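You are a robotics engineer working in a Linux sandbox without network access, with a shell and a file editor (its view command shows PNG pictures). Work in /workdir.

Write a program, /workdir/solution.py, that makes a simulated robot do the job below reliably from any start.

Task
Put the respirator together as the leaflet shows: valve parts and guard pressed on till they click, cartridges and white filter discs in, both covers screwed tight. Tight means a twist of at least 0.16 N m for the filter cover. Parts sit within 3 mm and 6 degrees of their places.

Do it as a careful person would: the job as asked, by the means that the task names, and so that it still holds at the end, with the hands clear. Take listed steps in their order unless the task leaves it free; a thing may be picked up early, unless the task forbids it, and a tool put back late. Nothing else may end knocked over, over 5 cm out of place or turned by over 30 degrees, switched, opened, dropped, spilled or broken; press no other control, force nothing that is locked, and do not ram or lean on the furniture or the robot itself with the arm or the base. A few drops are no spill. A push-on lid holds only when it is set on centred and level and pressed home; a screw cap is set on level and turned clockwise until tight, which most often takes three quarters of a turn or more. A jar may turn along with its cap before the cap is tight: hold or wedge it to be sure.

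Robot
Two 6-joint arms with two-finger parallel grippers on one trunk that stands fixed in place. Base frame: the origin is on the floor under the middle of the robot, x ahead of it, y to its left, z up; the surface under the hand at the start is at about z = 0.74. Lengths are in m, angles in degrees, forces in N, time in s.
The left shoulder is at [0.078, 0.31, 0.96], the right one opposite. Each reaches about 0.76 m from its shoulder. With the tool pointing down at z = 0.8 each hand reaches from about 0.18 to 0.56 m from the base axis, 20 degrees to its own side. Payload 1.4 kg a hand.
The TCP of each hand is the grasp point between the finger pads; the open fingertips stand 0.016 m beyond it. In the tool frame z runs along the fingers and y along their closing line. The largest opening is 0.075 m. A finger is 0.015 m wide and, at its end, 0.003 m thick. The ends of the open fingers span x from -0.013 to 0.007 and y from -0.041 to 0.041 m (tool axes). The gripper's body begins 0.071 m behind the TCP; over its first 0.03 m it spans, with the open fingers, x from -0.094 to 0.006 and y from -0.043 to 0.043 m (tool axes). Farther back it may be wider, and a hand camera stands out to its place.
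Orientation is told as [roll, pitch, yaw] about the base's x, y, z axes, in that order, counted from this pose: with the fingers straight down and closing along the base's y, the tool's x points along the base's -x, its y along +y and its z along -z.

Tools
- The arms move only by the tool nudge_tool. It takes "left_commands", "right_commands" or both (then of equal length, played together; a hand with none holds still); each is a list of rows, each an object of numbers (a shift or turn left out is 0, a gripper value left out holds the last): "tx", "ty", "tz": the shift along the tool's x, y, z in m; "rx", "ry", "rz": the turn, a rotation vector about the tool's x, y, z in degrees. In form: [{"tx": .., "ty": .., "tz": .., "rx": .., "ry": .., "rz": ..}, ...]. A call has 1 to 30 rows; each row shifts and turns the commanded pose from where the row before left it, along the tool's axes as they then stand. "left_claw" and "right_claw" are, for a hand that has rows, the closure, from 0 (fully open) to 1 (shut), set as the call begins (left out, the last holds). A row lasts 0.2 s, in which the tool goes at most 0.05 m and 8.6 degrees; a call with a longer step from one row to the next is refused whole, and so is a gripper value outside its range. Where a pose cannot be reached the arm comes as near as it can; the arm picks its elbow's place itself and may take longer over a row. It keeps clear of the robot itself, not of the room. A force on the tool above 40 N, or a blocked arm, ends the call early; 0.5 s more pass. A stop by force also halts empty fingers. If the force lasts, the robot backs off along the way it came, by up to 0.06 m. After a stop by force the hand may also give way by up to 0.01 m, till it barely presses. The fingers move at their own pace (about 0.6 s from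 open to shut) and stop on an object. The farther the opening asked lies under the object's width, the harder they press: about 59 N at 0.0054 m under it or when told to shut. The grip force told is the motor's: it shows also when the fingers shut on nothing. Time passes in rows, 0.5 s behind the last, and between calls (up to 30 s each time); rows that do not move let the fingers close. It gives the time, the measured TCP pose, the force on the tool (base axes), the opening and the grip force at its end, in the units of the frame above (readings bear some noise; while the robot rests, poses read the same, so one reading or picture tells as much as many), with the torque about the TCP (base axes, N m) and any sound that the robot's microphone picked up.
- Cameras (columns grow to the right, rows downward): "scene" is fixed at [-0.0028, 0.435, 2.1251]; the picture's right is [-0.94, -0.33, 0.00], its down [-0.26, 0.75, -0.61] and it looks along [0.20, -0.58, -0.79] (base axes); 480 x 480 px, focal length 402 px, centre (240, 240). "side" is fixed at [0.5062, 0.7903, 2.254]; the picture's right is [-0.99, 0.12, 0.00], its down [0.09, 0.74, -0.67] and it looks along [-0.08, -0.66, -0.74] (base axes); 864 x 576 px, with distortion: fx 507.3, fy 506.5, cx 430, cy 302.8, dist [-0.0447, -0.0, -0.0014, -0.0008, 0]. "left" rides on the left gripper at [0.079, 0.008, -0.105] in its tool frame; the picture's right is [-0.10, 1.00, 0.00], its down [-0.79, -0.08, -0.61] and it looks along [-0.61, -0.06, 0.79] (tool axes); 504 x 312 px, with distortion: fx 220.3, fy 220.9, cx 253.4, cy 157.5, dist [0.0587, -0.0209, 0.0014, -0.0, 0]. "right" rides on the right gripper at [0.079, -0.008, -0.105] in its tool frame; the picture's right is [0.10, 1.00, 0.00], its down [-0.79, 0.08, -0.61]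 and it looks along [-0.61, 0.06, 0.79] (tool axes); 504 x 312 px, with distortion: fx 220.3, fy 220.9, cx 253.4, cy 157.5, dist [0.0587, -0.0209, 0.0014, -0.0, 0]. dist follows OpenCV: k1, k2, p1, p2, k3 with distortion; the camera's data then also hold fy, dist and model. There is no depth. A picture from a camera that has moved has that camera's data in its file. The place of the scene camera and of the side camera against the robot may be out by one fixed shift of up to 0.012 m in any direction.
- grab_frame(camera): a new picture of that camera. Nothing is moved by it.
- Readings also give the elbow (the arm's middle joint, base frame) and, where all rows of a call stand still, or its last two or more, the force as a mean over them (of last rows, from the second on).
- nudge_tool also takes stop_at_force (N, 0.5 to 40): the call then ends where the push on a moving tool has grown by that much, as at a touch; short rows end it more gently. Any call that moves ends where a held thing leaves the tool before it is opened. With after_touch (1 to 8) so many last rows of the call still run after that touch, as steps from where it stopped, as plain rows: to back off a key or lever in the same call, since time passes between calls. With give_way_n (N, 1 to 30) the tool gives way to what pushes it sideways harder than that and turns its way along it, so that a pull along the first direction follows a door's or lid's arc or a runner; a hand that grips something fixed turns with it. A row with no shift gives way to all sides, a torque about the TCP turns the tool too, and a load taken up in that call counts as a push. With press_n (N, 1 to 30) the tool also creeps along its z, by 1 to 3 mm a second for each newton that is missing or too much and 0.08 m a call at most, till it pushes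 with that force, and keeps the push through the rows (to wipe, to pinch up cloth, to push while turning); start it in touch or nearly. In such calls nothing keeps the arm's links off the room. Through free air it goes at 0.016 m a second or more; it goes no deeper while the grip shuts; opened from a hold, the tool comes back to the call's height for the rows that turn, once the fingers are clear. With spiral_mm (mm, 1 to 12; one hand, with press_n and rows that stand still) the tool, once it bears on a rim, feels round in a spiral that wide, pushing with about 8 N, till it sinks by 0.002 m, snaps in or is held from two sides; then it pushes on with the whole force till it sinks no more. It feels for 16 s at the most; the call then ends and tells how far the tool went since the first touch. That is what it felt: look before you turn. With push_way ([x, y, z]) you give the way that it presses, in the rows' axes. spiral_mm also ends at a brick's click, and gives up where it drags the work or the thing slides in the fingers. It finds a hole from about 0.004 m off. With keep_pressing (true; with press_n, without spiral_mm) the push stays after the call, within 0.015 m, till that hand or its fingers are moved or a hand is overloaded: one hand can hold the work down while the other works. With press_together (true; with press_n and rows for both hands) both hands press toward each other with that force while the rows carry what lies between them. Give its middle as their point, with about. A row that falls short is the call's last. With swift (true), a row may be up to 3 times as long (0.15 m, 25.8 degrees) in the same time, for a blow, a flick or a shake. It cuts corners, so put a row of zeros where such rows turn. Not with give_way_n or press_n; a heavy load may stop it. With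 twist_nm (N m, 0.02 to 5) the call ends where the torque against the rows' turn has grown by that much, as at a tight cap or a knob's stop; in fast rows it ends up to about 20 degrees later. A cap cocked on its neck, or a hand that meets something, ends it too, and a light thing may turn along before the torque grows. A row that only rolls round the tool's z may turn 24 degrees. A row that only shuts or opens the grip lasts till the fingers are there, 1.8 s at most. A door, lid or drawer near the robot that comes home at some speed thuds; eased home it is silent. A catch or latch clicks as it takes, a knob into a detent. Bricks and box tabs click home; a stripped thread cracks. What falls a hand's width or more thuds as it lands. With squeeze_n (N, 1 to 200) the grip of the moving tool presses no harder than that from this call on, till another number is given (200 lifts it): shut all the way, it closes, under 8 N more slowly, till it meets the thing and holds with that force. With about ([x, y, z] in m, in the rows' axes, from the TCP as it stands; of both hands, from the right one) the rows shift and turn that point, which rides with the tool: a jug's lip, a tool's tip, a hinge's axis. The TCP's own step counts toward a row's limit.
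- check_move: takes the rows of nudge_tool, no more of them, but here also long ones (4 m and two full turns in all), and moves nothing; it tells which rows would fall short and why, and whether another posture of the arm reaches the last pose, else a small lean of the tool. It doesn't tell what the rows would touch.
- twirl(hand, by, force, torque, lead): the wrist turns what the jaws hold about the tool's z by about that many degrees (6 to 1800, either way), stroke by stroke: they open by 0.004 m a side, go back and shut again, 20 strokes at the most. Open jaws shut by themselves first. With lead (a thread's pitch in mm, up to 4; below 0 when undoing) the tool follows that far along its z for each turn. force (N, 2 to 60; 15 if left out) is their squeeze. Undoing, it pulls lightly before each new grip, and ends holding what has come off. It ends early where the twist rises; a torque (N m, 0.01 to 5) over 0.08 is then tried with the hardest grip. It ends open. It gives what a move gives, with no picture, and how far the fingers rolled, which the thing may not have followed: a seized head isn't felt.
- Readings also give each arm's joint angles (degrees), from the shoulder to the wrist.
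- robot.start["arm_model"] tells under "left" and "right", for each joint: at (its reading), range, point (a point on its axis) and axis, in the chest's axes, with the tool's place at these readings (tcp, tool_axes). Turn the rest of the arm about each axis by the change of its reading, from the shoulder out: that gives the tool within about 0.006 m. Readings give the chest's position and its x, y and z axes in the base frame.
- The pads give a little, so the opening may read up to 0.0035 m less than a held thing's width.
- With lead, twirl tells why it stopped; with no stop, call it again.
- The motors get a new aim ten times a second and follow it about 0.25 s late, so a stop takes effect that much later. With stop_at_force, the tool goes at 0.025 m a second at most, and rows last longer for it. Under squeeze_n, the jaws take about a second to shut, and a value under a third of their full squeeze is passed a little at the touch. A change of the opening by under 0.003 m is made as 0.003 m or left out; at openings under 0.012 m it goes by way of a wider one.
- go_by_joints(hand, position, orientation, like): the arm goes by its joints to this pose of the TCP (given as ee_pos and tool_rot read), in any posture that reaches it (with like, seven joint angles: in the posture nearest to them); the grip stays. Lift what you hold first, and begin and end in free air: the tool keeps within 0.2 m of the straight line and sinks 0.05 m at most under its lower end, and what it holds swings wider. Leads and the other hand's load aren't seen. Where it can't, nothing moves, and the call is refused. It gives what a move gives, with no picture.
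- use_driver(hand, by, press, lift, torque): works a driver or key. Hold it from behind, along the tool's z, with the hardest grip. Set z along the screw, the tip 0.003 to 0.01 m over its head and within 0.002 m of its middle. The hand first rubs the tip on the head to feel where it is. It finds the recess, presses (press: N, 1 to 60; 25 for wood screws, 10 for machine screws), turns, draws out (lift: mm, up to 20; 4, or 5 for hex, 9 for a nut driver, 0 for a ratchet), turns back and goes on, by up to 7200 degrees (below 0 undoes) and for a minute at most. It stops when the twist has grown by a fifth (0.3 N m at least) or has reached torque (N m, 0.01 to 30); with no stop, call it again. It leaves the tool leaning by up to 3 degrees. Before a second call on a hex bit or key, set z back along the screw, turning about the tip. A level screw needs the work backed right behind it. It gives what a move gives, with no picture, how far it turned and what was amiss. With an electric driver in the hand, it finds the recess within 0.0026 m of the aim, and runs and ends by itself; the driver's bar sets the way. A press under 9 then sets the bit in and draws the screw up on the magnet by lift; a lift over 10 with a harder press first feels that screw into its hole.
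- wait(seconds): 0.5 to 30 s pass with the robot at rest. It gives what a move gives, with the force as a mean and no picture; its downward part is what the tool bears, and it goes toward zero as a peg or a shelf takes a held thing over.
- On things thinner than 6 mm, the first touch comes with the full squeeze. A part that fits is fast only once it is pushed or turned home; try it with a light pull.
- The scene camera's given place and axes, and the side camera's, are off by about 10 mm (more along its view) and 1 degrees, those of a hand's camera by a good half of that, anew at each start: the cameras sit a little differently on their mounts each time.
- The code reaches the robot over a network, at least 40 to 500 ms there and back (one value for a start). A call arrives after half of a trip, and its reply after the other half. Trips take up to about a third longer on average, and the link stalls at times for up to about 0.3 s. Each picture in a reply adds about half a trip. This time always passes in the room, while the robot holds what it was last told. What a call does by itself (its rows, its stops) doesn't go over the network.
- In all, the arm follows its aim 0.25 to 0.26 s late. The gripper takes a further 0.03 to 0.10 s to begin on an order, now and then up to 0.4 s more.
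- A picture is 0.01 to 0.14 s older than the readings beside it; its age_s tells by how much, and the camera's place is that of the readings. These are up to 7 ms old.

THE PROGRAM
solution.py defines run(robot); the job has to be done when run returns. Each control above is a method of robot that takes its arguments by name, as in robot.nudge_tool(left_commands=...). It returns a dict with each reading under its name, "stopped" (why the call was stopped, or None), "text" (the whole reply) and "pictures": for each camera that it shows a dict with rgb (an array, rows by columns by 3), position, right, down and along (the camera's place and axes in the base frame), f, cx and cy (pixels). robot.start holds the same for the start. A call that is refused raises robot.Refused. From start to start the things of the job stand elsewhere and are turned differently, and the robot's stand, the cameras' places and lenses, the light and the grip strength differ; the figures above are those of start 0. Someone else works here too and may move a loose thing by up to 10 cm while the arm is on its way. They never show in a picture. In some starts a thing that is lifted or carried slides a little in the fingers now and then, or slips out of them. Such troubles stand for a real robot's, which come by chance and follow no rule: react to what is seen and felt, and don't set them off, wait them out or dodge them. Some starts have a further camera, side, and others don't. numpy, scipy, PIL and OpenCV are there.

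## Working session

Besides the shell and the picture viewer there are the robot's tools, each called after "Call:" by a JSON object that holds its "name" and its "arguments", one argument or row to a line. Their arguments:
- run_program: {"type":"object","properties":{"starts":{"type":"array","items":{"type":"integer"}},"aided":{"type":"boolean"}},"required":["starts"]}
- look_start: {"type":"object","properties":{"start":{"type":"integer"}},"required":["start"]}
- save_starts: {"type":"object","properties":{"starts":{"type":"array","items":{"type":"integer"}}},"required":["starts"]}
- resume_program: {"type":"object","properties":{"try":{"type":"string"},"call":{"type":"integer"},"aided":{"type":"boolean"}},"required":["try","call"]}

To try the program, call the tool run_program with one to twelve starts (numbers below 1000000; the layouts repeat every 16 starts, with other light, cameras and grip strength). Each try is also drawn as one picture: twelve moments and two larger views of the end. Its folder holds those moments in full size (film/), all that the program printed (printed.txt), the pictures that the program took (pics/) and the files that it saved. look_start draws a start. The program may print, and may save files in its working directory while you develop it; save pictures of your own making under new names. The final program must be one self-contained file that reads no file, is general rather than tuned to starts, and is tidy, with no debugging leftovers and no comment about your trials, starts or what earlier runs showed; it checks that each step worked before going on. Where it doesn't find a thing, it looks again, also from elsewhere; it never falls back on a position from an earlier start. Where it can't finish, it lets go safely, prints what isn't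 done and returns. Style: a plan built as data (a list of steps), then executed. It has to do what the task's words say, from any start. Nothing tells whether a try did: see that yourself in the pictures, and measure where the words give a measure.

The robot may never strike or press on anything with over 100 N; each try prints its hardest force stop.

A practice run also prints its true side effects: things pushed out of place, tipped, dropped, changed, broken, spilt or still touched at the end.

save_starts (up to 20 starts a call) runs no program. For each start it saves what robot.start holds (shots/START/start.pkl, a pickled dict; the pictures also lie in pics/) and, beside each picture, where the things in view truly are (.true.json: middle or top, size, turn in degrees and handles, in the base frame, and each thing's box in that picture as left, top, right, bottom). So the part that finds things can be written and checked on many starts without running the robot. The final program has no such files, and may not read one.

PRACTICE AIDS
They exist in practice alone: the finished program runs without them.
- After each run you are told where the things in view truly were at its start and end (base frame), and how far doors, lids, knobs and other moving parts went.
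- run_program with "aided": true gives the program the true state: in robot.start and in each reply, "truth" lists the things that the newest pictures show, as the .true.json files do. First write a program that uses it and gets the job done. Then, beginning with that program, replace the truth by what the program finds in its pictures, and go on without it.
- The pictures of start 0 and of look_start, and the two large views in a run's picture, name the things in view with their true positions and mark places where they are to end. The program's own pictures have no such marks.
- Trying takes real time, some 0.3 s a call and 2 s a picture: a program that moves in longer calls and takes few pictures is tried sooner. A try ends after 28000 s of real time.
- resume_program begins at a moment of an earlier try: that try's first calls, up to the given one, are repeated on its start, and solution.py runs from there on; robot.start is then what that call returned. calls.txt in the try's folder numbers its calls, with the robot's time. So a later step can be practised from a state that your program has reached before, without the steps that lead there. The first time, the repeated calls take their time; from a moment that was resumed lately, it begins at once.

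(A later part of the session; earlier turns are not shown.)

View /tmp/m.jpg

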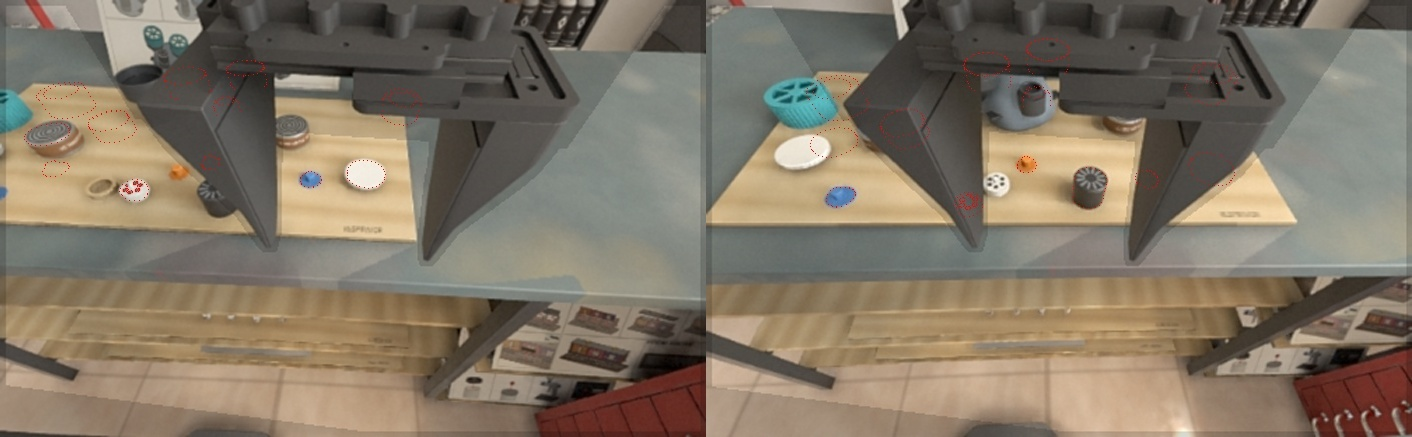

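```bash
cd /workdir && ls && wc -l src/* && cat src/a_geom.py src/b_shapes.py
```

```text
dev
pics
runs
shots
solution.py
src
start0
  146 src/a_geom.py
  160 src/b_shapes.py
  193 src/c_filter.py
  216 src/d_sight.py
  116 src/e_find.py
  204 src/f_move.py
  187 src/g_scene.py
  242 src/h_plan.py
  475 src/i_job.py
 1939 total
"""Puts the respirator together as its leaflet shows.

The hand cameras find the parts by colour and pattern and measure them by fitting
their outlines. One Kalman filter holds the parts' poses together with the errors of
the arms and cameras, so each picture also tells where the fingers truly are.
The job is the list PLAN at the end of this file; run() works through it.
"""
from collections import namedtuple
from itertools import product

import cv2
import numpy as np
from scipy.ndimage import gaussian_filter1d
from scipy.spatial import cKDTree
from scipy.spatial.transform import Rotation

MM = 0.001
DEG = np.pi / 180
UP = np.array([0.0, 0.0, 1.0])
HANDS = ("left", "right")
SIDE = {"left": 1, "right": -1}
OTHER = {"left": "right", "right": "left"}


# ---------------------------------------------------------------- poses

def norm(v):
    return float(np.linalg.norm(v))


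def skew(v):
    return np.array([[0, -v[2], v[1]], [v[2], 0, -v[0]], [-v[1], v[0], 0]])


def rot(v):
    """The rotation matrix of a rotation vector."""
    angle = norm(v)
    if angle < 1e-12:
        return np.eye(3)
    k = skew(np.asarray(v) / angle)
    return np.eye(3) + np.sin(angle) * k + (1 - np.cos(angle)) * k @ k


def rotvec(matrix):
    return Rotation.from_matrix(matrix).as_rotvec()


def turn_onto(a, b):
    """The least rotation that takes the unit vector a to the unit vector b."""
    axis = np.cross(a, b)
    return rot(axis / max(norm(axis), 1e-12) * np.arctan2(norm(axis), a @ b))


class Pose:
    """A rigid motion: a rotation R, then a shift t."""

    def __init__(self, t=(0, 0, 0), R=None):
        self.t = np.array(t, float)
        self.R = np.eye(3) if R is None else R

    def __matmul__(self, other):
        return Pose(self.t + self.R @ other.t, self.R @ other.R)

    def __call__(self, points):
        return np.asarray(points) @ self.R.T + self.t

    def inv(self):
        return Pose(-self.R.T @ self.t, self.R.T)

    def shifted(self, shift):
        return Pose(self.t + shift, self.R)

    def nudged(self, step):
        """Shifted by step[:3] and turned about its own origin by step[3:]."""
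        return Pose(self.t + step[:3], rot(step[3:]) @ self.R)

    def step_to(self, other):
        return np.r_[other.t - self.t, rotvec(other.R @ self.R.T)]


POINTING_DOWN = np.diag([-1.0, 1.0, -1.0])


def tool_axes(heading, lean):
    """Fingers down, leaning by 'lean' toward the compass direction 'heading'."""
    return rot(UP * heading) @ rot([0, -lean, 0]) @ POINTING_DOWN


# ---------------------------------------------------------------- the arms' geometry

JOINT_ZERO = np.array([0, 0, 90, 0, 90, 0]) * DEG
JOINT_LOW = np.array([-148, -88, 2, -88, 2, -118]) * DEG
JOINT_HIGH = np.array([173, 118, 175, 88, 178, 118]) * DEG
JOINT_POINTS = np.array([[0.06, 0, 0], [0.08, 0, 0], [0.08, 0, 0.264],
                         [0.325, 0, 0.324], [0.399, 0, 0.324], [0.4343, 0, 0.324]])
TCP_AT_ZERO = Pose([0.5653, 0, 0.28], np.array([[0.0, 0, 1], [0, 1, 0], [-1, 0, 0]]))
UPPER_ARM = 0.264
FOREARM = np.hypot(0.245, 0.06)
FOREARM_SLANT = np.arctan2(0.06, 0.245)


def arm_base(hand):
    return np.array([0, 0.3 * SIDE[hand], 0.96])


def forward(hand, q):
    """The tool's pose, its Jacobian and the joints' places at the joint angles q."""
    s = SIDE[hand]
    axes = np.array([[0, 0, -s], [0, 1, 0], [0, 1, 0], [0, 1, 0], [0, 0, s], [-s, 0, 0]], float)
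    link = Pose(arm_base(hand))
    points, ways = [], []
    for point, axis, angle in zip(JOINT_POINTS, axes, q - JOINT_ZERO):
        points.append(link(point))
        ways.append(link.R @ axis)
        turn = rot(axis * angle)
        link = link @ Pose(point - turn @ point, turn)
    tool = link @ TCP_AT_ZERO
    points, ways = np.array(points), np.array(ways)
    return tool, np.vstack([np.cross(ways, tool.t - points).T, ways.T]), points


def inverse(hand, tool):
    """The joint angles (elbow up) for a tool pose, and how much stretch the arm has left."""
    s = SIDE[hand]
    flange = tool @ TCP_AT_ZERO.inv()
    wrist = flange(JOINT_POINTS[4]) - arm_base(hand) - JOINT_POINTS[0]
    azimuth = np.arctan2(wrist[1], wrist[0])
    axes = rot(-UP * azimuth) @ flange.R
    pitch = np.arctan2(-axes[2, 0], axes[0, 0])
    swing = np.arcsin(np.clip(axes[1, 0], -1, 1))
    roll = np.arctan2(-axes[1, 2], axes[1, 1])
    out = np.hypot(wrist[0], wrist[1]) - 0.02 - 0.074 * np.cos(pitch)
    up = wrist[2] + 0.074 * np.sin(pitch)
    span = np.hypot(out, up)
    bend = np.arccos(np.clip((span ** 2 - UPPER_ARM ** 2 - FOREARM ** 2) / (2 * UPPER_ARM * FOREARM), -1, 1))
    shoulder = np.arctan2(out, up) - np.arctan2(FOREARM * np.sin(bend), UPPER_ARM + FOREARM * np.cos(bend))
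    elbow = bend - np.pi / 2 + FOREARM_SLANT
    q = np.array([-s * azimuth, shoulder, elbow, pitch - shoulder - elbow, s * swing, -s * roll])
    return q + JOINT_ZERO, UPPER_ARM + FOREARM - span


def read_pose(reply, hand):
    turn = Rotation.from_euler("xyz", reply[hand + "_tool_rot"], degrees=True).as_matrix()
    return Pose(reply[hand + "_ee_pos"], turn @ POINTING_DOWN)



# ---------------------------------------------------------------- the things' shapes

TABLE_Z, BOARD_Z, STAND_Z = 0.740, 0.748, 0.7565
BOARD_HALF = np.array([0.15, 0.33])
BOARD_STANDS = (((-0.095, 0.075), 0.021), ((-0.05, 0.265), 0.02), ((-0.05, -0.265), 0.02))   # places and radii
LEAFLET_LEAN = 34 * DEG
BODY_FRONT, BODY_TOP = 0.17, 0.853
BODY_DECK = np.array([*product(np.linspace(-0.1, BODY_FRONT, 18), np.linspace(-0.45, 0.45, 46), [BODY_TOP])])

# Each stuff with the mix of red, green and blue that falls off at its border.
# Where two stuffs meet, the one listed first tells what to look for.
DARK = (-0.33, -0.33, -0.33)
STUFFS = {"b": (-1, 0, 1),        # blue
          "o": (1, -1, 0),        # orange
          "t": (-1, 0.5, 0.5),    # teal
          "r": DARK,              # the cartridge's rings and the seat's holes
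          "c": (0.6, -0.5, -0.6),  # the cartridge's brown band
          "w": (-0.35, 0, 0.95),  # white, and bright metal
          "n": DARK,              # inside the facepiece's tubes
          "k": DARK,              # black
          "d": (-1, 0, 0.5),      # the facepiece's grey dome
          "x": (0, 0, 0)}         # anything else
ELSE = len(STUFFS) - 1
CONTRAST = np.array(list(STUFFS.values()), np.float32)


class Lathe:
    """A turned solid. Its profile lists (radius, height) in mm, with a stuff for each stretch;
    'rims' are the corners and 'walls' the stretches that show as outlines; 'fine' rims show only from near."""

    def __init__(self, profile, stuffs, rims=(), walls=(), at=(0, 0, 0), stretch=1.0, fine=()):
        self.profile = np.array(profile, float) * MM
        self.stuffs = np.array([list(STUFFS).index(s) for s in stuffs])
        self.rims, self.walls, self.fine = list(rims), walls, list(fine)
        self.at = np.array(at, float) * MM
        self.scale = np.array([1, stretch, 1])
        self.r0, self.z0 = self.profile[:-1].T
        run, rise = np.diff(self.profile, axis=0).T
        self.rise = np.where(rise == 0, 1e-6, rise)
        self.slope = run / self.rise

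    def hit(self, eye, rays):
        """How far along each ray it is met first, and the stuff there."""
        c, d = (eye - self.at) / self.scale, rays / self.scale
        radius, growth = self.r0 + self.slope * (c[2] - self.z0), self.slope * d[:, 2:]
        a = (d[:, :2] ** 2).sum(1, keepdims=True) - growth ** 2
        b = d[:, :2] @ c[:2, None] - radius * growth
        with np.errstate(all="ignore"):
            root = np.sqrt(b ** 2 - a * (c[:2] @ c[:2] - radius ** 2))
            t = np.stack([(-b - root) / a, (root - b) / a])
            share = (c[2] + t * d[:, 2:] - self.z0) / self.rise
            t = np.where((t > 0) & (share >= 0) & (share <= 1), t, np.inf).min(0)
        return t.min(1), self.stuffs[t.argmin(1)]

    def outline(self, eye, spacing):
        """Points on its rims and silhouettes as seen from the eye, with their tangents."""
        points, tangents = [np.zeros((0, 3))], [np.zeros((0, 3))]
        near = spacing < 5 * MM * np.sqrt(abs(eye[2]) / norm(eye))
        for radius, z in self.profile[self.rims + self.fine if near else self.rims]:
            a = np.linspace(0, 2 * np.pi, int(np.clip(2 * np.pi * radius / spacing, 10, 72)), False)
            points.append(np.c_[radius * np.cos(a), radius * np.sin(a), z + 0 * a])
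            tangents.append(np.c_[-np.sin(a), np.cos(a), 0 * a])
        c = eye - self.at
        for i in self.walls:
            cosine = (self.r0[i] + self.slope[i] * (c[2] - self.z0[i])) / max(np.hypot(c[0], c[1]), 1e-6)
            count = int(np.clip(abs(self.rise[i]) / spacing, 1, 12))
            up = (np.arange(count) + 0.5) / count * self.rise[i]
            for side in (1, -1) if abs(cosine) < 1 else ():
                a = np.arctan2(c[1], c[0]) + side * np.arccos(cosine)
                along = np.array([self.slope[i] * np.cos(a), self.slope[i] * np.sin(a), 1])
                points.append([self.r0[i] * np.cos(a), self.r0[i] * np.sin(a), self.z0[i]] + np.outer(up, along))
                tangents.append(np.tile(along, (count, 1)))
        return np.vstack(points) + self.at, np.vstack(tangents)


def valve_disc(radius, stuff):
    return [Lathe([(0, 11.4), (6.3, 11.4), (6.3, 0.8), (radius, 0.8), (radius, 0), (0, 0)], stuff * 5, [1, 3, 4], [1])]


def drum(radius, low, high, stuffs):
    return [Lathe([(0, high), (radius, high), (radius, low), (0, low)], stuffs, [1, 2], [1])]


def mound(radius, height, at, stretch):
    a = np.array([90, 60, 35, 15, 0]) * DEG
    profile = np.c_[radius * np.cos(a), height * np.sin(a)].tolist() + [(radius, -at[2])]
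    return Lathe(profile, "ddddd", at=at, stretch=stretch)


CUP_AT = [np.array([48.0, 10.3, 78.0]), np.array([-48.0, 10.3, 78.0])]
PORT_AT = np.array([0, -51.7, 56.6])
PORT, CUPS = ("port",), ("first cup", "second cup")
SITES = {site: at * [MM, MM, 0] for site, at in zip(PORT + CUPS, [PORT_AT] + CUP_AT)}
RUBBER, KNOB = ("orange", "blue"), 12.6 * MM
RING_RADII = (5, 10, 15, 20, 24.45)
SHAPES = {
    "facepiece": [Lathe([(0, -26), (30.6, -26), (30.6, 0), (31.2, 0), (31.2, -26.2), (27, -26.3), (15, -58)],
                        "nnkkkk", [2, 3, 4], [3], at) for at in CUP_AT]
    + [Lathe([(0, -7), (12.6, -7), (12.6, 0), (16.2, 0), (16.2, -6.4), (19.5, -6.4), (19.5, -25), (19.5, -45)],
             "nnkkkkk", [2, 3, 5], [3, 5], PORT_AT),
       mound(56.4, 35.3, (0, -15.5, 13.5), 0.93), mound(38.4, 56.8, (0, 15.8, 1.6), 1.42)],
    "seat": [Lathe([(0, 22), (2.7, 22), (2.7, 14), (15.1, 14), (15.1, 5), (11.5, 5), (11.5, 0), (0, 0)],
                   "w" * 7, [3, 4, 6], [3, 5])]
    + [Lathe([(0, 14.05), (2.8, 14.05)], "r", [1], at=(8.5 * np.cos(a), 8.5 * np.sin(a), 0))
       for a in np.arange(6) * 60 * DEG],
    "orange": valve_disc(13.5, "o"),
    "guard": drum(19.65, 0, 32.6, "kkk"),
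    "blue": valve_disc(15.9, "b"),
    "cartridge": [Lathe([(0, 26)] + [(r + d, 26) for r in RING_RADII for d in (-1, 1)]
                        + [(28.5, 26), (28.9, 24.2), (28.9, 2), (28.9, 0), (0, 0)],
                        "wr" * 5 + "wwcwx", range(11, 14), [12], fine=range(3, 11))],
    "white": drum(28.2, -0.9, 3.2, "www"),
    "cover": [Lathe([(0, 31.9), (25.4, 31.9), (34.7, 31.9), (34.7, 0), (31.5, 0)], "xttt", [1, 2, 3], [2])],
}
RADIUS = {"facepiece": 0.085, "seat": 0.015, "orange": 0.0135, "guard": 0.02, "blue": 0.016,
          "cartridge": 0.029, "white": 0.0285, "cover": 0.035}
HEIGHT = {"facepiece": 0.078, "seat": 0.022, "orange": 0.012, "guard": 0.034, "blue": 0.012,
          "cartridge": 0.026, "white": 0.006, "cover": 0.033}
# Discs that cover the facepiece seen from above: centre and radius in mm, and whether it stands on them.
FOOTPRINT = [((0, -13, 0), 56, True), ((0, 35, 0), 36, True), (PORT_AT, 20, False)] + [(at, 35, False) for at in CUP_AT]
NAMES = {"facepiece": "facepiece", "seat": "valve seat", "orange": "orange valve disc", "guard": "valve guard",
         "blue": "blue valve disc", "cartridge": "cartridge", "white": "white filter disc", "cover": "filter cover"}

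# The right hand's two fingers in mm, with y counted outward from the finger's inner face:
# the edges that its camera sees, and the other corners.
FINGER_EDGES = np.array([
    [[-30.14, 0.25, -13.63], [-7.53, -0.04, 13.23], [3.88, 0.17, 14.04], [5.58, 2.04, 13.04],
     [4.61, 7.58, -13.64], [4.44, 19.8, -42.6]],
    [[-26.88, 0.38, -10.78], [-6.53, -0.04, 13.73], [5.0, 0.05, 14.33], [5.84, 1.87, 13.45],
     [6.6, 6.54, -14.96], [7.72, 17.55, -43.87]]])
FINGER_BACK = np.array([[-59, 0, -47], [-59, 10, -47], [6, 0, -66], [6, 24, -66], [6, 22, -48], [-59, 0, -66]])


def finger_points(hand, which, opening, corners):
    """Corners of a finger in the tool's frame."""
    points = np.array(corners) * MM + [0, opening / 2, 0]
    return points * [1, (1 - 2 * which) * SIDE[hand], 1]


def box(low, high):
    return np.array([[x, y, z] for x in (low[0], high[0]) for y in (low[1], high[1]) for z in (low[2], high[2])]) * MM


def hand_hulls(hand, opening):
    """Convex lumps that make up a hand, in the tool's frame: fingers, carriage, rail, motor and camera."""
    lumps = []
    for which, edges in enumerate(FINGER_EDGES):
        lumps.append(finger_points(hand, which, opening, np.vstack([edges[:5], [[6, 0, -14]]])))
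        lumps.append(finger_points(hand, which, opening, np.vstack([edges[[0, 4, 5]], [[6, 0, -14]], FINGER_BACK])))
    half = opening / 2 / MM + 26
    return lumps + [box((-88, -half, -75), (6, half, -47)), box((-94, -43, -101), (6, 43, -66)),
                    box((-74, -30, -170), (-14, 30, -101)), box((66, -24, -133), (101, 24, -100))]


def filled(lump, steps=5):
    """Points all over a convex lump."""
    i, j = np.triu_indices(len(lump), 1)
    shares = np.arange(1, steps)[:, None, None] / steps
    return np.vstack([lump, (lump[i] * shares + lump[j] * (1 - shares)).reshape(-1, 3)])
```

```bash
cd /workdir && cat src/c_filter.py src/d_sight.py
```

```text
# ---------------------------------------------------------------- what is known, and how well

JOINT_PLAY = np.array([0.15, 0, 0, 0, 0.08, 0.06]) * DEG
JOINT_DOUBT = np.array([1.5, 3, 3, 3, 1.5, 4]) * DEG


def doubt(shift_mm, turn_deg):
    """Six standard deviations; each argument is one number or three."""
    return np.r_[np.ones(3) * shift_mm * MM, np.ones(3) * turn_deg * DEG]


DRIFT = doubt(1.2, 0.2)


def camera_mount(hand):
    s = -SIDE[hand]
    axes = np.array([[0.098 * s, 0.995, 0], [-0.787, 0.077 * s, -0.612], [-0.609, 0.060 * s, 0.791]])
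    return Pose([0.079, -0.008 * s, -0.105], Rotation.from_matrix(axes.T).as_matrix())


def carried(jacobian, offset):
    """The Jacobian of a frame that rides at this offset on another."""
    return np.vstack([jacobian[:3] - skew(offset) @ jacobian[3:], jacobian[3:]])


def turned(R, jacobian):
    return np.vstack([R @ jacobian[:3], R @ jacobian[3:]])


class Frame:
    """Something whose pose against its parent (None: the base) is estimated."""

    def __init__(self, belief, pose, sigmas, parent=None):
        self.belief, self.local, self.parent = belief, pose, parent
        self.slot = belief.enrol(self, sigmas)

    def correct(self, step):
        self.local = self.local.nudged(step)

    @property
    def pose(self):
        return self.parent.pose @ self.local if self.parent else self.local

    def locate(self):
        """Its pose in the base frame, and how that changes with the filter's state."""
        base, jacobian = self.parent.locate() if self.parent else (Pose(), self.belief.blank())
        pose = base @ self.local
        jacobian = carried(jacobian, pose.t - base.t)
        jacobian[:, self.slot] += turned(base.R, np.eye(6))
        return pose, jacobian

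    def against(self, frame):
        """The same in another frame's axes."""
        pose, jacobian = self.locate()
        if frame is None:
            return pose, jacobian
        base, other = frame.locate()
        return base.inv() @ pose, turned(base.R.T, jacobian - carried(other, pose.t - base.t))

    def spread(self, frame=None):
        jacobian = self.against(frame)[1]
        return jacobian @ self.belief.cov @ jacobian.T

    def hand_to(self, parent):
        """From now on it rides on another parent."""
        self.local, jacobian = self.against(parent)
        self.parent = parent
        change = np.eye(len(self.belief.cov))
        change[self.slot] = jacobian
        self.belief.cov = change @ self.belief.cov @ change.T

    def loosen(self, sigmas):
        """It may have moved by about this much along its parent's axes."""
        self.belief.cov[self.slot, self.slot] += np.diag(sigmas ** 2)

    def restart(self, pose, sigmas, parent=None):
        self.local, self.parent = pose, parent
        self.belief.cov[self.slot, :] = self.belief.cov[:, self.slot] = 0
        self.loosen(sigmas)


class Tool(Frame):
    """Where a hand truly is: its joints' readings, their offsets, their play and a slow drift."""

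    def __init__(self, belief, hand, q):
        self.belief, self.hand, self.parent = belief, hand, None
        self.slot = belief.enrol(self, np.r_[JOINT_DOUBT, DRIFT])
        self.q, self.play, self.error = q, np.zeros(6), np.zeros(12)
        self.opening = 0.075
        self.camera = Frame(belief, camera_mount(hand), doubt(5, 0.6), self)

    def correct(self, step):
        self.error = self.error + step

    @property
    def pose(self):
        return forward(self.hand, self.q + self.error[:6] - self.play)[0].nudged(self.error[6:])

    def locate(self):
        pose, by_joint, _ = forward(self.hand, self.q + self.error[:6] - self.play)
        jacobian = self.belief.blank()
        jacobian[:, self.slot] = np.hstack([by_joint, np.eye(6)])
        return pose.nudged(self.error[6:]), jacobian

    def loosen(self, sigmas):
        self.belief.cov[self.slot, self.slot] += np.diag(np.r_[np.zeros(6), sigmas ** 2])

    def moved_to(self, q):
        kept = np.exp(-norm(q - self.q) / 0.8)
        self.play = np.clip(self.play + q - self.q, -JOINT_PLAY, JOINT_PLAY)
        self.q = q
        drift = slice(self.slot.start + 6, self.slot.stop)
        self.error[6:] *= kept
        self.belief.cov[drift, :] *= kept
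        self.belief.cov[:, drift] *= kept
        self.loosen(DRIFT * np.sqrt(1 - kept ** 2))

    def joints_for(self, pose):
        """What the joints read when the hand is truly at this pose, and the stretch left."""
        q, stretch = inverse(self.hand, pose.nudged(-self.error[6:]))
        return q - self.error[:6] + self.play, stretch


class Part(Frame):
    """A part of the respirator; its frame lies in the middle of its foot."""

    def __init__(self, belief, kind):
        super().__init__(belief, Pose(), np.zeros(6))
        self.kind = kind
        self.seen = 0       # in how many pictures since it was found; 0 while its place is unknown
        self.missed = 0     # in how many pictures in a row it should have shown, and did not
        self.site = None    # where on the facepiece it has been fitted
        self.firm = False   # whether it is done with, and counts as a piece of the facepiece
        self.turned = 0.0   # how far it has been screwed on
        self.tight = False

    @property
    def middle(self):
        return self.pose(UP * HEIGHT[self.kind] / 2)

    @property
    def squash(self):
        """The matrix by which the fingers flatten it."""
        if self.kind not in RUBBER or not isinstance(self.parent, Tool):
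            return np.eye(3)
        closing = self.local.R[1]
        return np.eye(3) - np.clip(1 - self.parent.opening / KNOB, 0, 0.8) * np.outer(closing, closing)


class Belief:
    """An extended Kalman filter over all frames."""

    def __init__(self):
        self.cov = np.zeros((0, 0))
        self.frames = []

    @property
    def parts(self):
        """The parts whose places are known."""
        return [frame for frame in self.frames if isinstance(frame, Part) and frame.seen]

    def snapshot(self):
        return self.cov.copy(), [dict(vars(frame)) for frame in self.frames]

    def restore(self, snapshot):
        self.cov = snapshot[0]
        for frame, state in zip(self.frames, snapshot[1]):
            vars(frame).update(state)

    def blank(self):
        return np.zeros((6, len(self.cov)))

    def enrol(self, frame, sigmas):
        slot = slice(len(self.cov), len(self.cov) + len(sigmas))
        self.cov = np.pad(self.cov, (0, len(sigmas)))
        self.cov[slot, slot] = np.diag(sigmas ** 2)
        self.frames.append(frame)
        return slot

    def observe(self, thing, frame, pose, rows, values=0.0):
        """Takes in that rows @ (the step from 'pose' to the thing's pose in the frame) = values, give or take 1."""
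        total = np.zeros(len(self.cov))
        for _ in range(2):
            now, jacobian = thing.against(frame)
            H = rows @ jacobian
            gain = np.linalg.solve(H @ self.cov @ H.T + np.eye(len(H)), H @ self.cov).T
            step = gain @ (values - rows @ pose.step_to(now) + H @ total) - total
            for each in self.frames:
                each.correct(step[each.slot])
            total += step
        rest = np.eye(len(self.cov)) - gain @ H
        self.cov = rest @ self.cov @ rest.T + gain @ gain.T

# ---------------------------------------------------------------- measuring in pictures

def sample(image, pixels, how=cv2.INTER_LINEAR):
    return cv2.remap(image, pixels.astype(np.float32), None, how, borderMode=cv2.BORDER_REPLICATE)


class View:
    """One picture of a hand camera."""

    def __init__(self, tool, picture, tools):
        self.tool, self.camera, self.belief = tool, tool.camera, tool.belief
        self.rgb = picture["rgb"].astype(np.float32)
        self.size = np.array(self.rgb.shape[1::-1])
        self.focal = np.array([picture["f"], picture.get("fy", picture["f"])])
        self.centre = np.array([picture["cx"], picture["cy"]]) - 0.5
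        self.dist = np.array(picture.get("dist", np.zeros(5)), float)
        self.tools, self.q = tools, tool.q
        self.blind = np.zeros(self.rgb.shape[:2], np.uint8)
        self.found = {}     # for each thing, which points of its outline were found

    @property
    def eye(self):
        """Where the camera was, by what is known of the arm now."""
        return forward(self.tool.hand, self.q + self.tool.error[:6])[0] @ self.camera.local

    def project(self, points):
        """Pixels of points given in the camera's frame."""
        x, y = np.moveaxis(points[..., :2] / np.maximum(points[..., 2:], 0.004), -1, 0)
        k1, k2, p1, p2, k3 = self.dist
        r = np.minimum(x * x + y * y, 2.2)
        scale = 1 + r * (k1 + r * (k2 + r * k3)) + np.clip(2 * (p1 * y + p2 * x), -0.02, 0.02)
        return np.stack([x * scale + p2 * r, y * scale + p1 * r], -1) * self.focal + self.centre

    def rays(self, pixels):
        """Directions in the camera's frame."""
        rays = np.c_[(pixels - self.centre) / self.focal, np.ones(len(pixels))]
        for _ in range(4):
            rays[:, :2] += (pixels - self.project(rays)) / self.focal
        return rays

    def flow(self, pose, points):
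        """Pixels of a thing's points, and how they move with a step of its pose in the camera's frame."""
        pixels = self.project(pose(points))
        moves = [self.project(pose.nudged(step * 1e-5)(points)) - pixels for step in np.eye(6)]
        return pixels, np.stack(moves, -1) * 1e5

    def mask_hands(self):
        """Blinds the picture where a hand, the other arm or the robot's body is in the way."""
        self.blind[:] = 0
        to_camera, clouds = self.camera.pose.inv(), [BODY_DECK]
        for tool in self.tools:
            lumps = hand_hulls(tool.hand, tool.opening)
            if tool is self.tool:
                lumps = map(tool.pose, lumps[:4] + [box((-94, -62, -130), (7, 62, -60))])
            else:
                joints = forward(tool.hand, tool.q + tool.error[:6])[2]
                cube = box((-35,) * 3, (35,) * 3)
                lumps = [*map(tool.pose, lumps + [box((-10, -30, -150), (100, 30, -85))]),
                         *(np.vstack([joints[i] + cube, joints[j] + cube]) for i, j in ((1, 2), (2, 3), (3, 5)))]
            clouds += [filled(lump, 6) for lump in lumps]
        for points in map(to_camera, clouds):
            points = points[points[:, 2] > 0.008]
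            if len(points) > 2:
                cv2.fillConvexPoly(self.blind, cv2.convexHull(self.project(points).round().astype(np.int32)), 1)
        self.blind[[0, -1]] = self.blind[:, [0, -1]] = 1
        self.blind = cv2.dilate(self.blind, np.ones((7, 7), np.uint8))

    def open_at(self, pixels):
        return sample(self.blind, pixels.reshape(len(pixels), -1, 2), cv2.INTER_NEAREST).reshape(pixels.shape[:-1]) == 0

    def cast(self, rays, own=None, own_pose=None):
        """For rays in the camera's frame: how far they go, what stuff they meet and whether it is the own part's."""
        far, stuff, mine = np.full(len(rays), np.inf), np.full(len(rays), ELSE), np.zeros(len(rays), bool)
        units = rays / np.linalg.norm(rays, axis=1, keepdims=True)
        to_camera = self.camera.pose.inv()
        for part in self.belief.parts:
            riding = part.firm and part.parent is own
            pose = own_pose if part is own else own_pose @ part.local if riding else to_camera @ part.pose
            middle = pose(UP * HEIGHT[part.kind] / 2)
            near = np.flatnonzero(middle @ middle - (units @ middle) ** 2 < RADIUS[part.kind] ** 2 * 1.2
                                  + HEIGHT[part.kind] ** 2 / 4)
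            unsquash = np.linalg.inv(part.squash)
            for lathe in SHAPES[part.kind] if len(near) else ():
                t, met = lathe.hit(pose.inv().t @ unsquash, rays[near] @ pose.R @ unsquash)
                first = t < far[near]
                far[near[first]], stuff[near[first]], mine[near[first]] = t[first], met[first], part is own or riding
        return far, stuff, mine

    def normals(self, pose, points, tangents):
        along = self.project(pose(points + 1e-5 * tangents)) - self.project(pose(points))
        return along[:, ::-1] * [1, -1] / np.maximum(np.linalg.norm(along, axis=1, keepdims=True), 1e-12)

    def outline(self, part, pose):
        """The borders of a part that should show at this pose in the camera's frame: their points,
        their normals in the picture, pointing away from the telling stuff, and that stuff."""
        spacing = 3 * max(pose.t[2], 0.08) / self.focal[0]
        points, tangents = [], []
        for piece in [part] + [each for each in self.belief.parts if each.firm and each.parent is part]:
            local = Pose() if piece is part else piece.local
            for lathe in SHAPES[piece.kind]:
                places, ways = lathe.outline(np.linalg.solve(piece.squash, (pose @ local).inv().t), spacing)
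                points.append(local(places @ piece.squash))
                tangents.append(ways @ piece.squash @ local.R.T)
        points, tangents = np.vstack(points), np.vstack(tangents)
        pixels, normals = self.project(pose(points)), self.normals(pose, points, tangents)
        inside = (pose(points)[:, 2] > 0.02) & (np.abs(pixels - self.centre) < self.size / 2 + 20).all(1)
        points, pixels, normals = points[inside], pixels[inside], normals[inside]
        if not len(points):
            return points, normals, np.zeros(0, int)
        rays = np.vstack([pose(points), self.rays(pixels - 0.3 * normals), self.rays(pixels + 0.3 * normals)])
        far, stuff, mine = (each.reshape(3, -1) for each in self.cast(rays, part, pose))
        behind = stuff[1] < stuff[2]
        shown = (far[0] > 0.992) & (stuff[1] != stuff[2]) & (mine[1] | mine[2])
        return points[shown], np.where(behind[:, None], normals, -normals)[shown], stuff[1:].min(0)[shown]

    def snap(self, pose, spread, points, normals, stuffs):
        """The step, among those that the spread allows, which lays an outline best onto the picture."""
        some = slice(None, None, 1 + len(points) // 90)
        points, normals, stuffs = points[some], normals[some], stuffs[some]
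        pixels, flow = self.flow(pose, points)
        root = np.linalg.cholesky(spread + 1e-12 * np.eye(6))
        _, sizes, modes = np.linalg.svd((flow @ root).reshape(-1, 6) / np.sqrt(len(points)), full_matrices=False)
        steps, sizes = root @ modes[:4].T / sizes[:4], sizes[:4]
        best, reach = np.zeros(4), np.minimum(3.5 * sizes, 45)
        while reach.max() > 1.6:
            pitch = 1.0
            while np.prod(2 * (reach // pitch) + 1) > 2500:
                pitch *= 1.2
            grid = np.meshgrid(*[np.arange(-(r // pitch), r // pitch + 1) * pitch for r in reach])
            tries = best + np.stack(grid, -1).reshape(-1, 4)
            places = pixels + np.einsum("nij,hj->hni", flow @ steps, tries)
            soft = cv2.GaussianBlur(self.rgb, (0, 0), 0.6 * pitch)
            aside = normals * max(1.2, 0.8 * pitch)
            fall = ((sample(soft, places - aside) - sample(soft, places + aside)) * CONTRAST[stuffs]).sum(-1)
            score = (np.tanh(fall / 20) * self.open_at(places)).mean(1) - 0.004 * ((tries / sizes) ** 2).sum(1)
            best, reach = tries[score.argmax()], np.minimum(reach, 1.5 * pitch)
        return steps @ best

    def borders(self, pixels, normals, stuffs, reach):
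        """How far along each normal the nearest fitting border lies, and how strong it is."""
        offsets = np.arange(-reach - 1.5, reach + 1.6, 0.25)
        places = pixels[:, None] + offsets[:, None] * normals[:, None]
        profile = (sample(self.rgb, places, cv2.INTER_CUBIC) * CONTRAST[stuffs][:, None]).sum(-1)
        fall = -4 * gaussian_filter1d(profile, 2.5, axis=1, order=1, mode="nearest")[:, 5:-5]
        before, at, after = fall[:, :-2], fall[:, 1:-1], fall[:, 2:]
        offsets = offsets[6:-6]
        score = np.where((at > before) & (at >= after), at, 0) * np.exp(-0.5 * (offsets / reach) ** 2)
        pick = np.arange(len(score)), score.argmax(1)
        bend = np.minimum(before[pick] - 2 * at[pick] + after[pick], -1e-6)
        found = offsets[pick[1]] + np.clip(0.125 * (before[pick] - after[pick]) / bend, -0.2, 0.2)
        return found, np.where(score[pick] > 2, at[pick], 0)

    def fit(self, thing, outline, sigmas=None, least=None, count=0):
        """Lays an outline onto the picture and tells the filter if enough of it is found: the more,
        the less sure its place was. Returns whether it was, or None where too little of it is in sight.
        With sigmas, it is sought only that far from its place; least and count are the share and the
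        number of its points that must be found."""
        prior = thing.against(self.camera)[0]
        if sigmas is None:
            spread = thing.spread(self.camera)
        else:
            root = turned(self.camera.pose.R.T, np.diag(sigmas))
            spread = root @ root.T
        points, normals, stuffs = outline(prior)
        if len(points) < 10 or self.open_at(self.project(prior(points))).sum() < 10:
            return None
        flow = self.flow(prior, points)[1].reshape(-1, 6)
        unsure = np.sqrt(np.mean(np.sum(flow @ spread * flow, 1)))
        least = least or np.interp(unsure, [1.5, 5], [0.5, 0.6] if len(points) > 150 else [0.55, 0.72])
        step = self.snap(prior, spread, points, normals, stuffs)
        points, normals, stuffs = outline(prior.nudged(step))
        if len(points) < 10:
            return None
        certainty = np.linalg.inv(spread + 1e-12 * np.eye(6))
        for reach in (3, 2.5, 1.75, 1.5):
            pose = prior.nudged(step)
            pixels, flow = self.flow(pose, points)
            offsets, strength = self.borders(pixels, normals, stuffs, reach)
            shown = self.open_at(pixels)
            # Besides the pose, each stuff may look a little too wide, and the whole a little shifted.
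            slack = np.c_[(stuffs[:, None] == np.unique(stuffs)) * 0.35, normals * 0.2]
            rows = np.c_[np.einsum("ni,nij->nj", normals, flow), slack]
            weights = shown * np.clip(strength / 12, 0, 1) ** 2 / 0.45 ** 2 / (1 + (offsets / (0.35 * reach)) ** 2)
            A, b = rows.T * weights @ rows, rows.T * weights @ offsets
            through = A[:6, 6:] @ np.linalg.inv(A[6:, 6:] + np.eye(slack.shape[1]))
            A, b = A[:6, :6] - through @ A[6:, :6], b[:6] - through @ b[6:]
            step = step + np.linalg.solve(A + certainty, b - certainty @ step)
        if shown.sum() < max(10, 0.25 * len(shown)):
            return None
        found = self.found[thing] = ((strength > 2.5) & (np.abs(offsets) < 1.1))[shown]
        if step @ certainty @ step > 45 or found.mean() < least or found.sum() < count:
            return False
        sizes, ways = np.linalg.eigh(A)
        sizes = np.sqrt(np.maximum(sizes, 1e-3))
        self.belief.observe(thing, self.camera, pose, (ways * sizes).T, ways.T @ b / sizes)
        return True

    def measure(self, part, *demands, **more):
        return self.fit(part, lambda pose: self.outline(part, pose), *demands, **more)

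    def measure_fingers(self):
        """The empty, open fingers tell how the camera sits on its hand."""
        tool = self.tool
        stations = np.r_[np.linspace(0.05, 0.95, 14), 1.2, 1.5, 1.8, 2.5, np.linspace(3.08, 3.9, 8), np.linspace(4.1, 4.9, 12)]
        points, tangents = [], []
        for which, edges in enumerate(FINGER_EDGES):
            corners = finger_points(tool.hand, which, tool.opening, edges)
            along = np.diff(corners, axis=0)[stations.astype(int)]
            points.append(corners[stations.astype(int)] + along * (stations % 1)[:, None])
            tangents.append(along * (1 - 2 * which) * SIDE[tool.hand])
        points, tangents = np.vstack(points), np.vstack(tangents)
        black = np.full(len(points), list(STUFFS).index("k"))
        self.blind[:] = 0
        self.fit(tool, lambda pose: (points, self.normals(pose, points, tangents), black))
        self.mask_hands()
```

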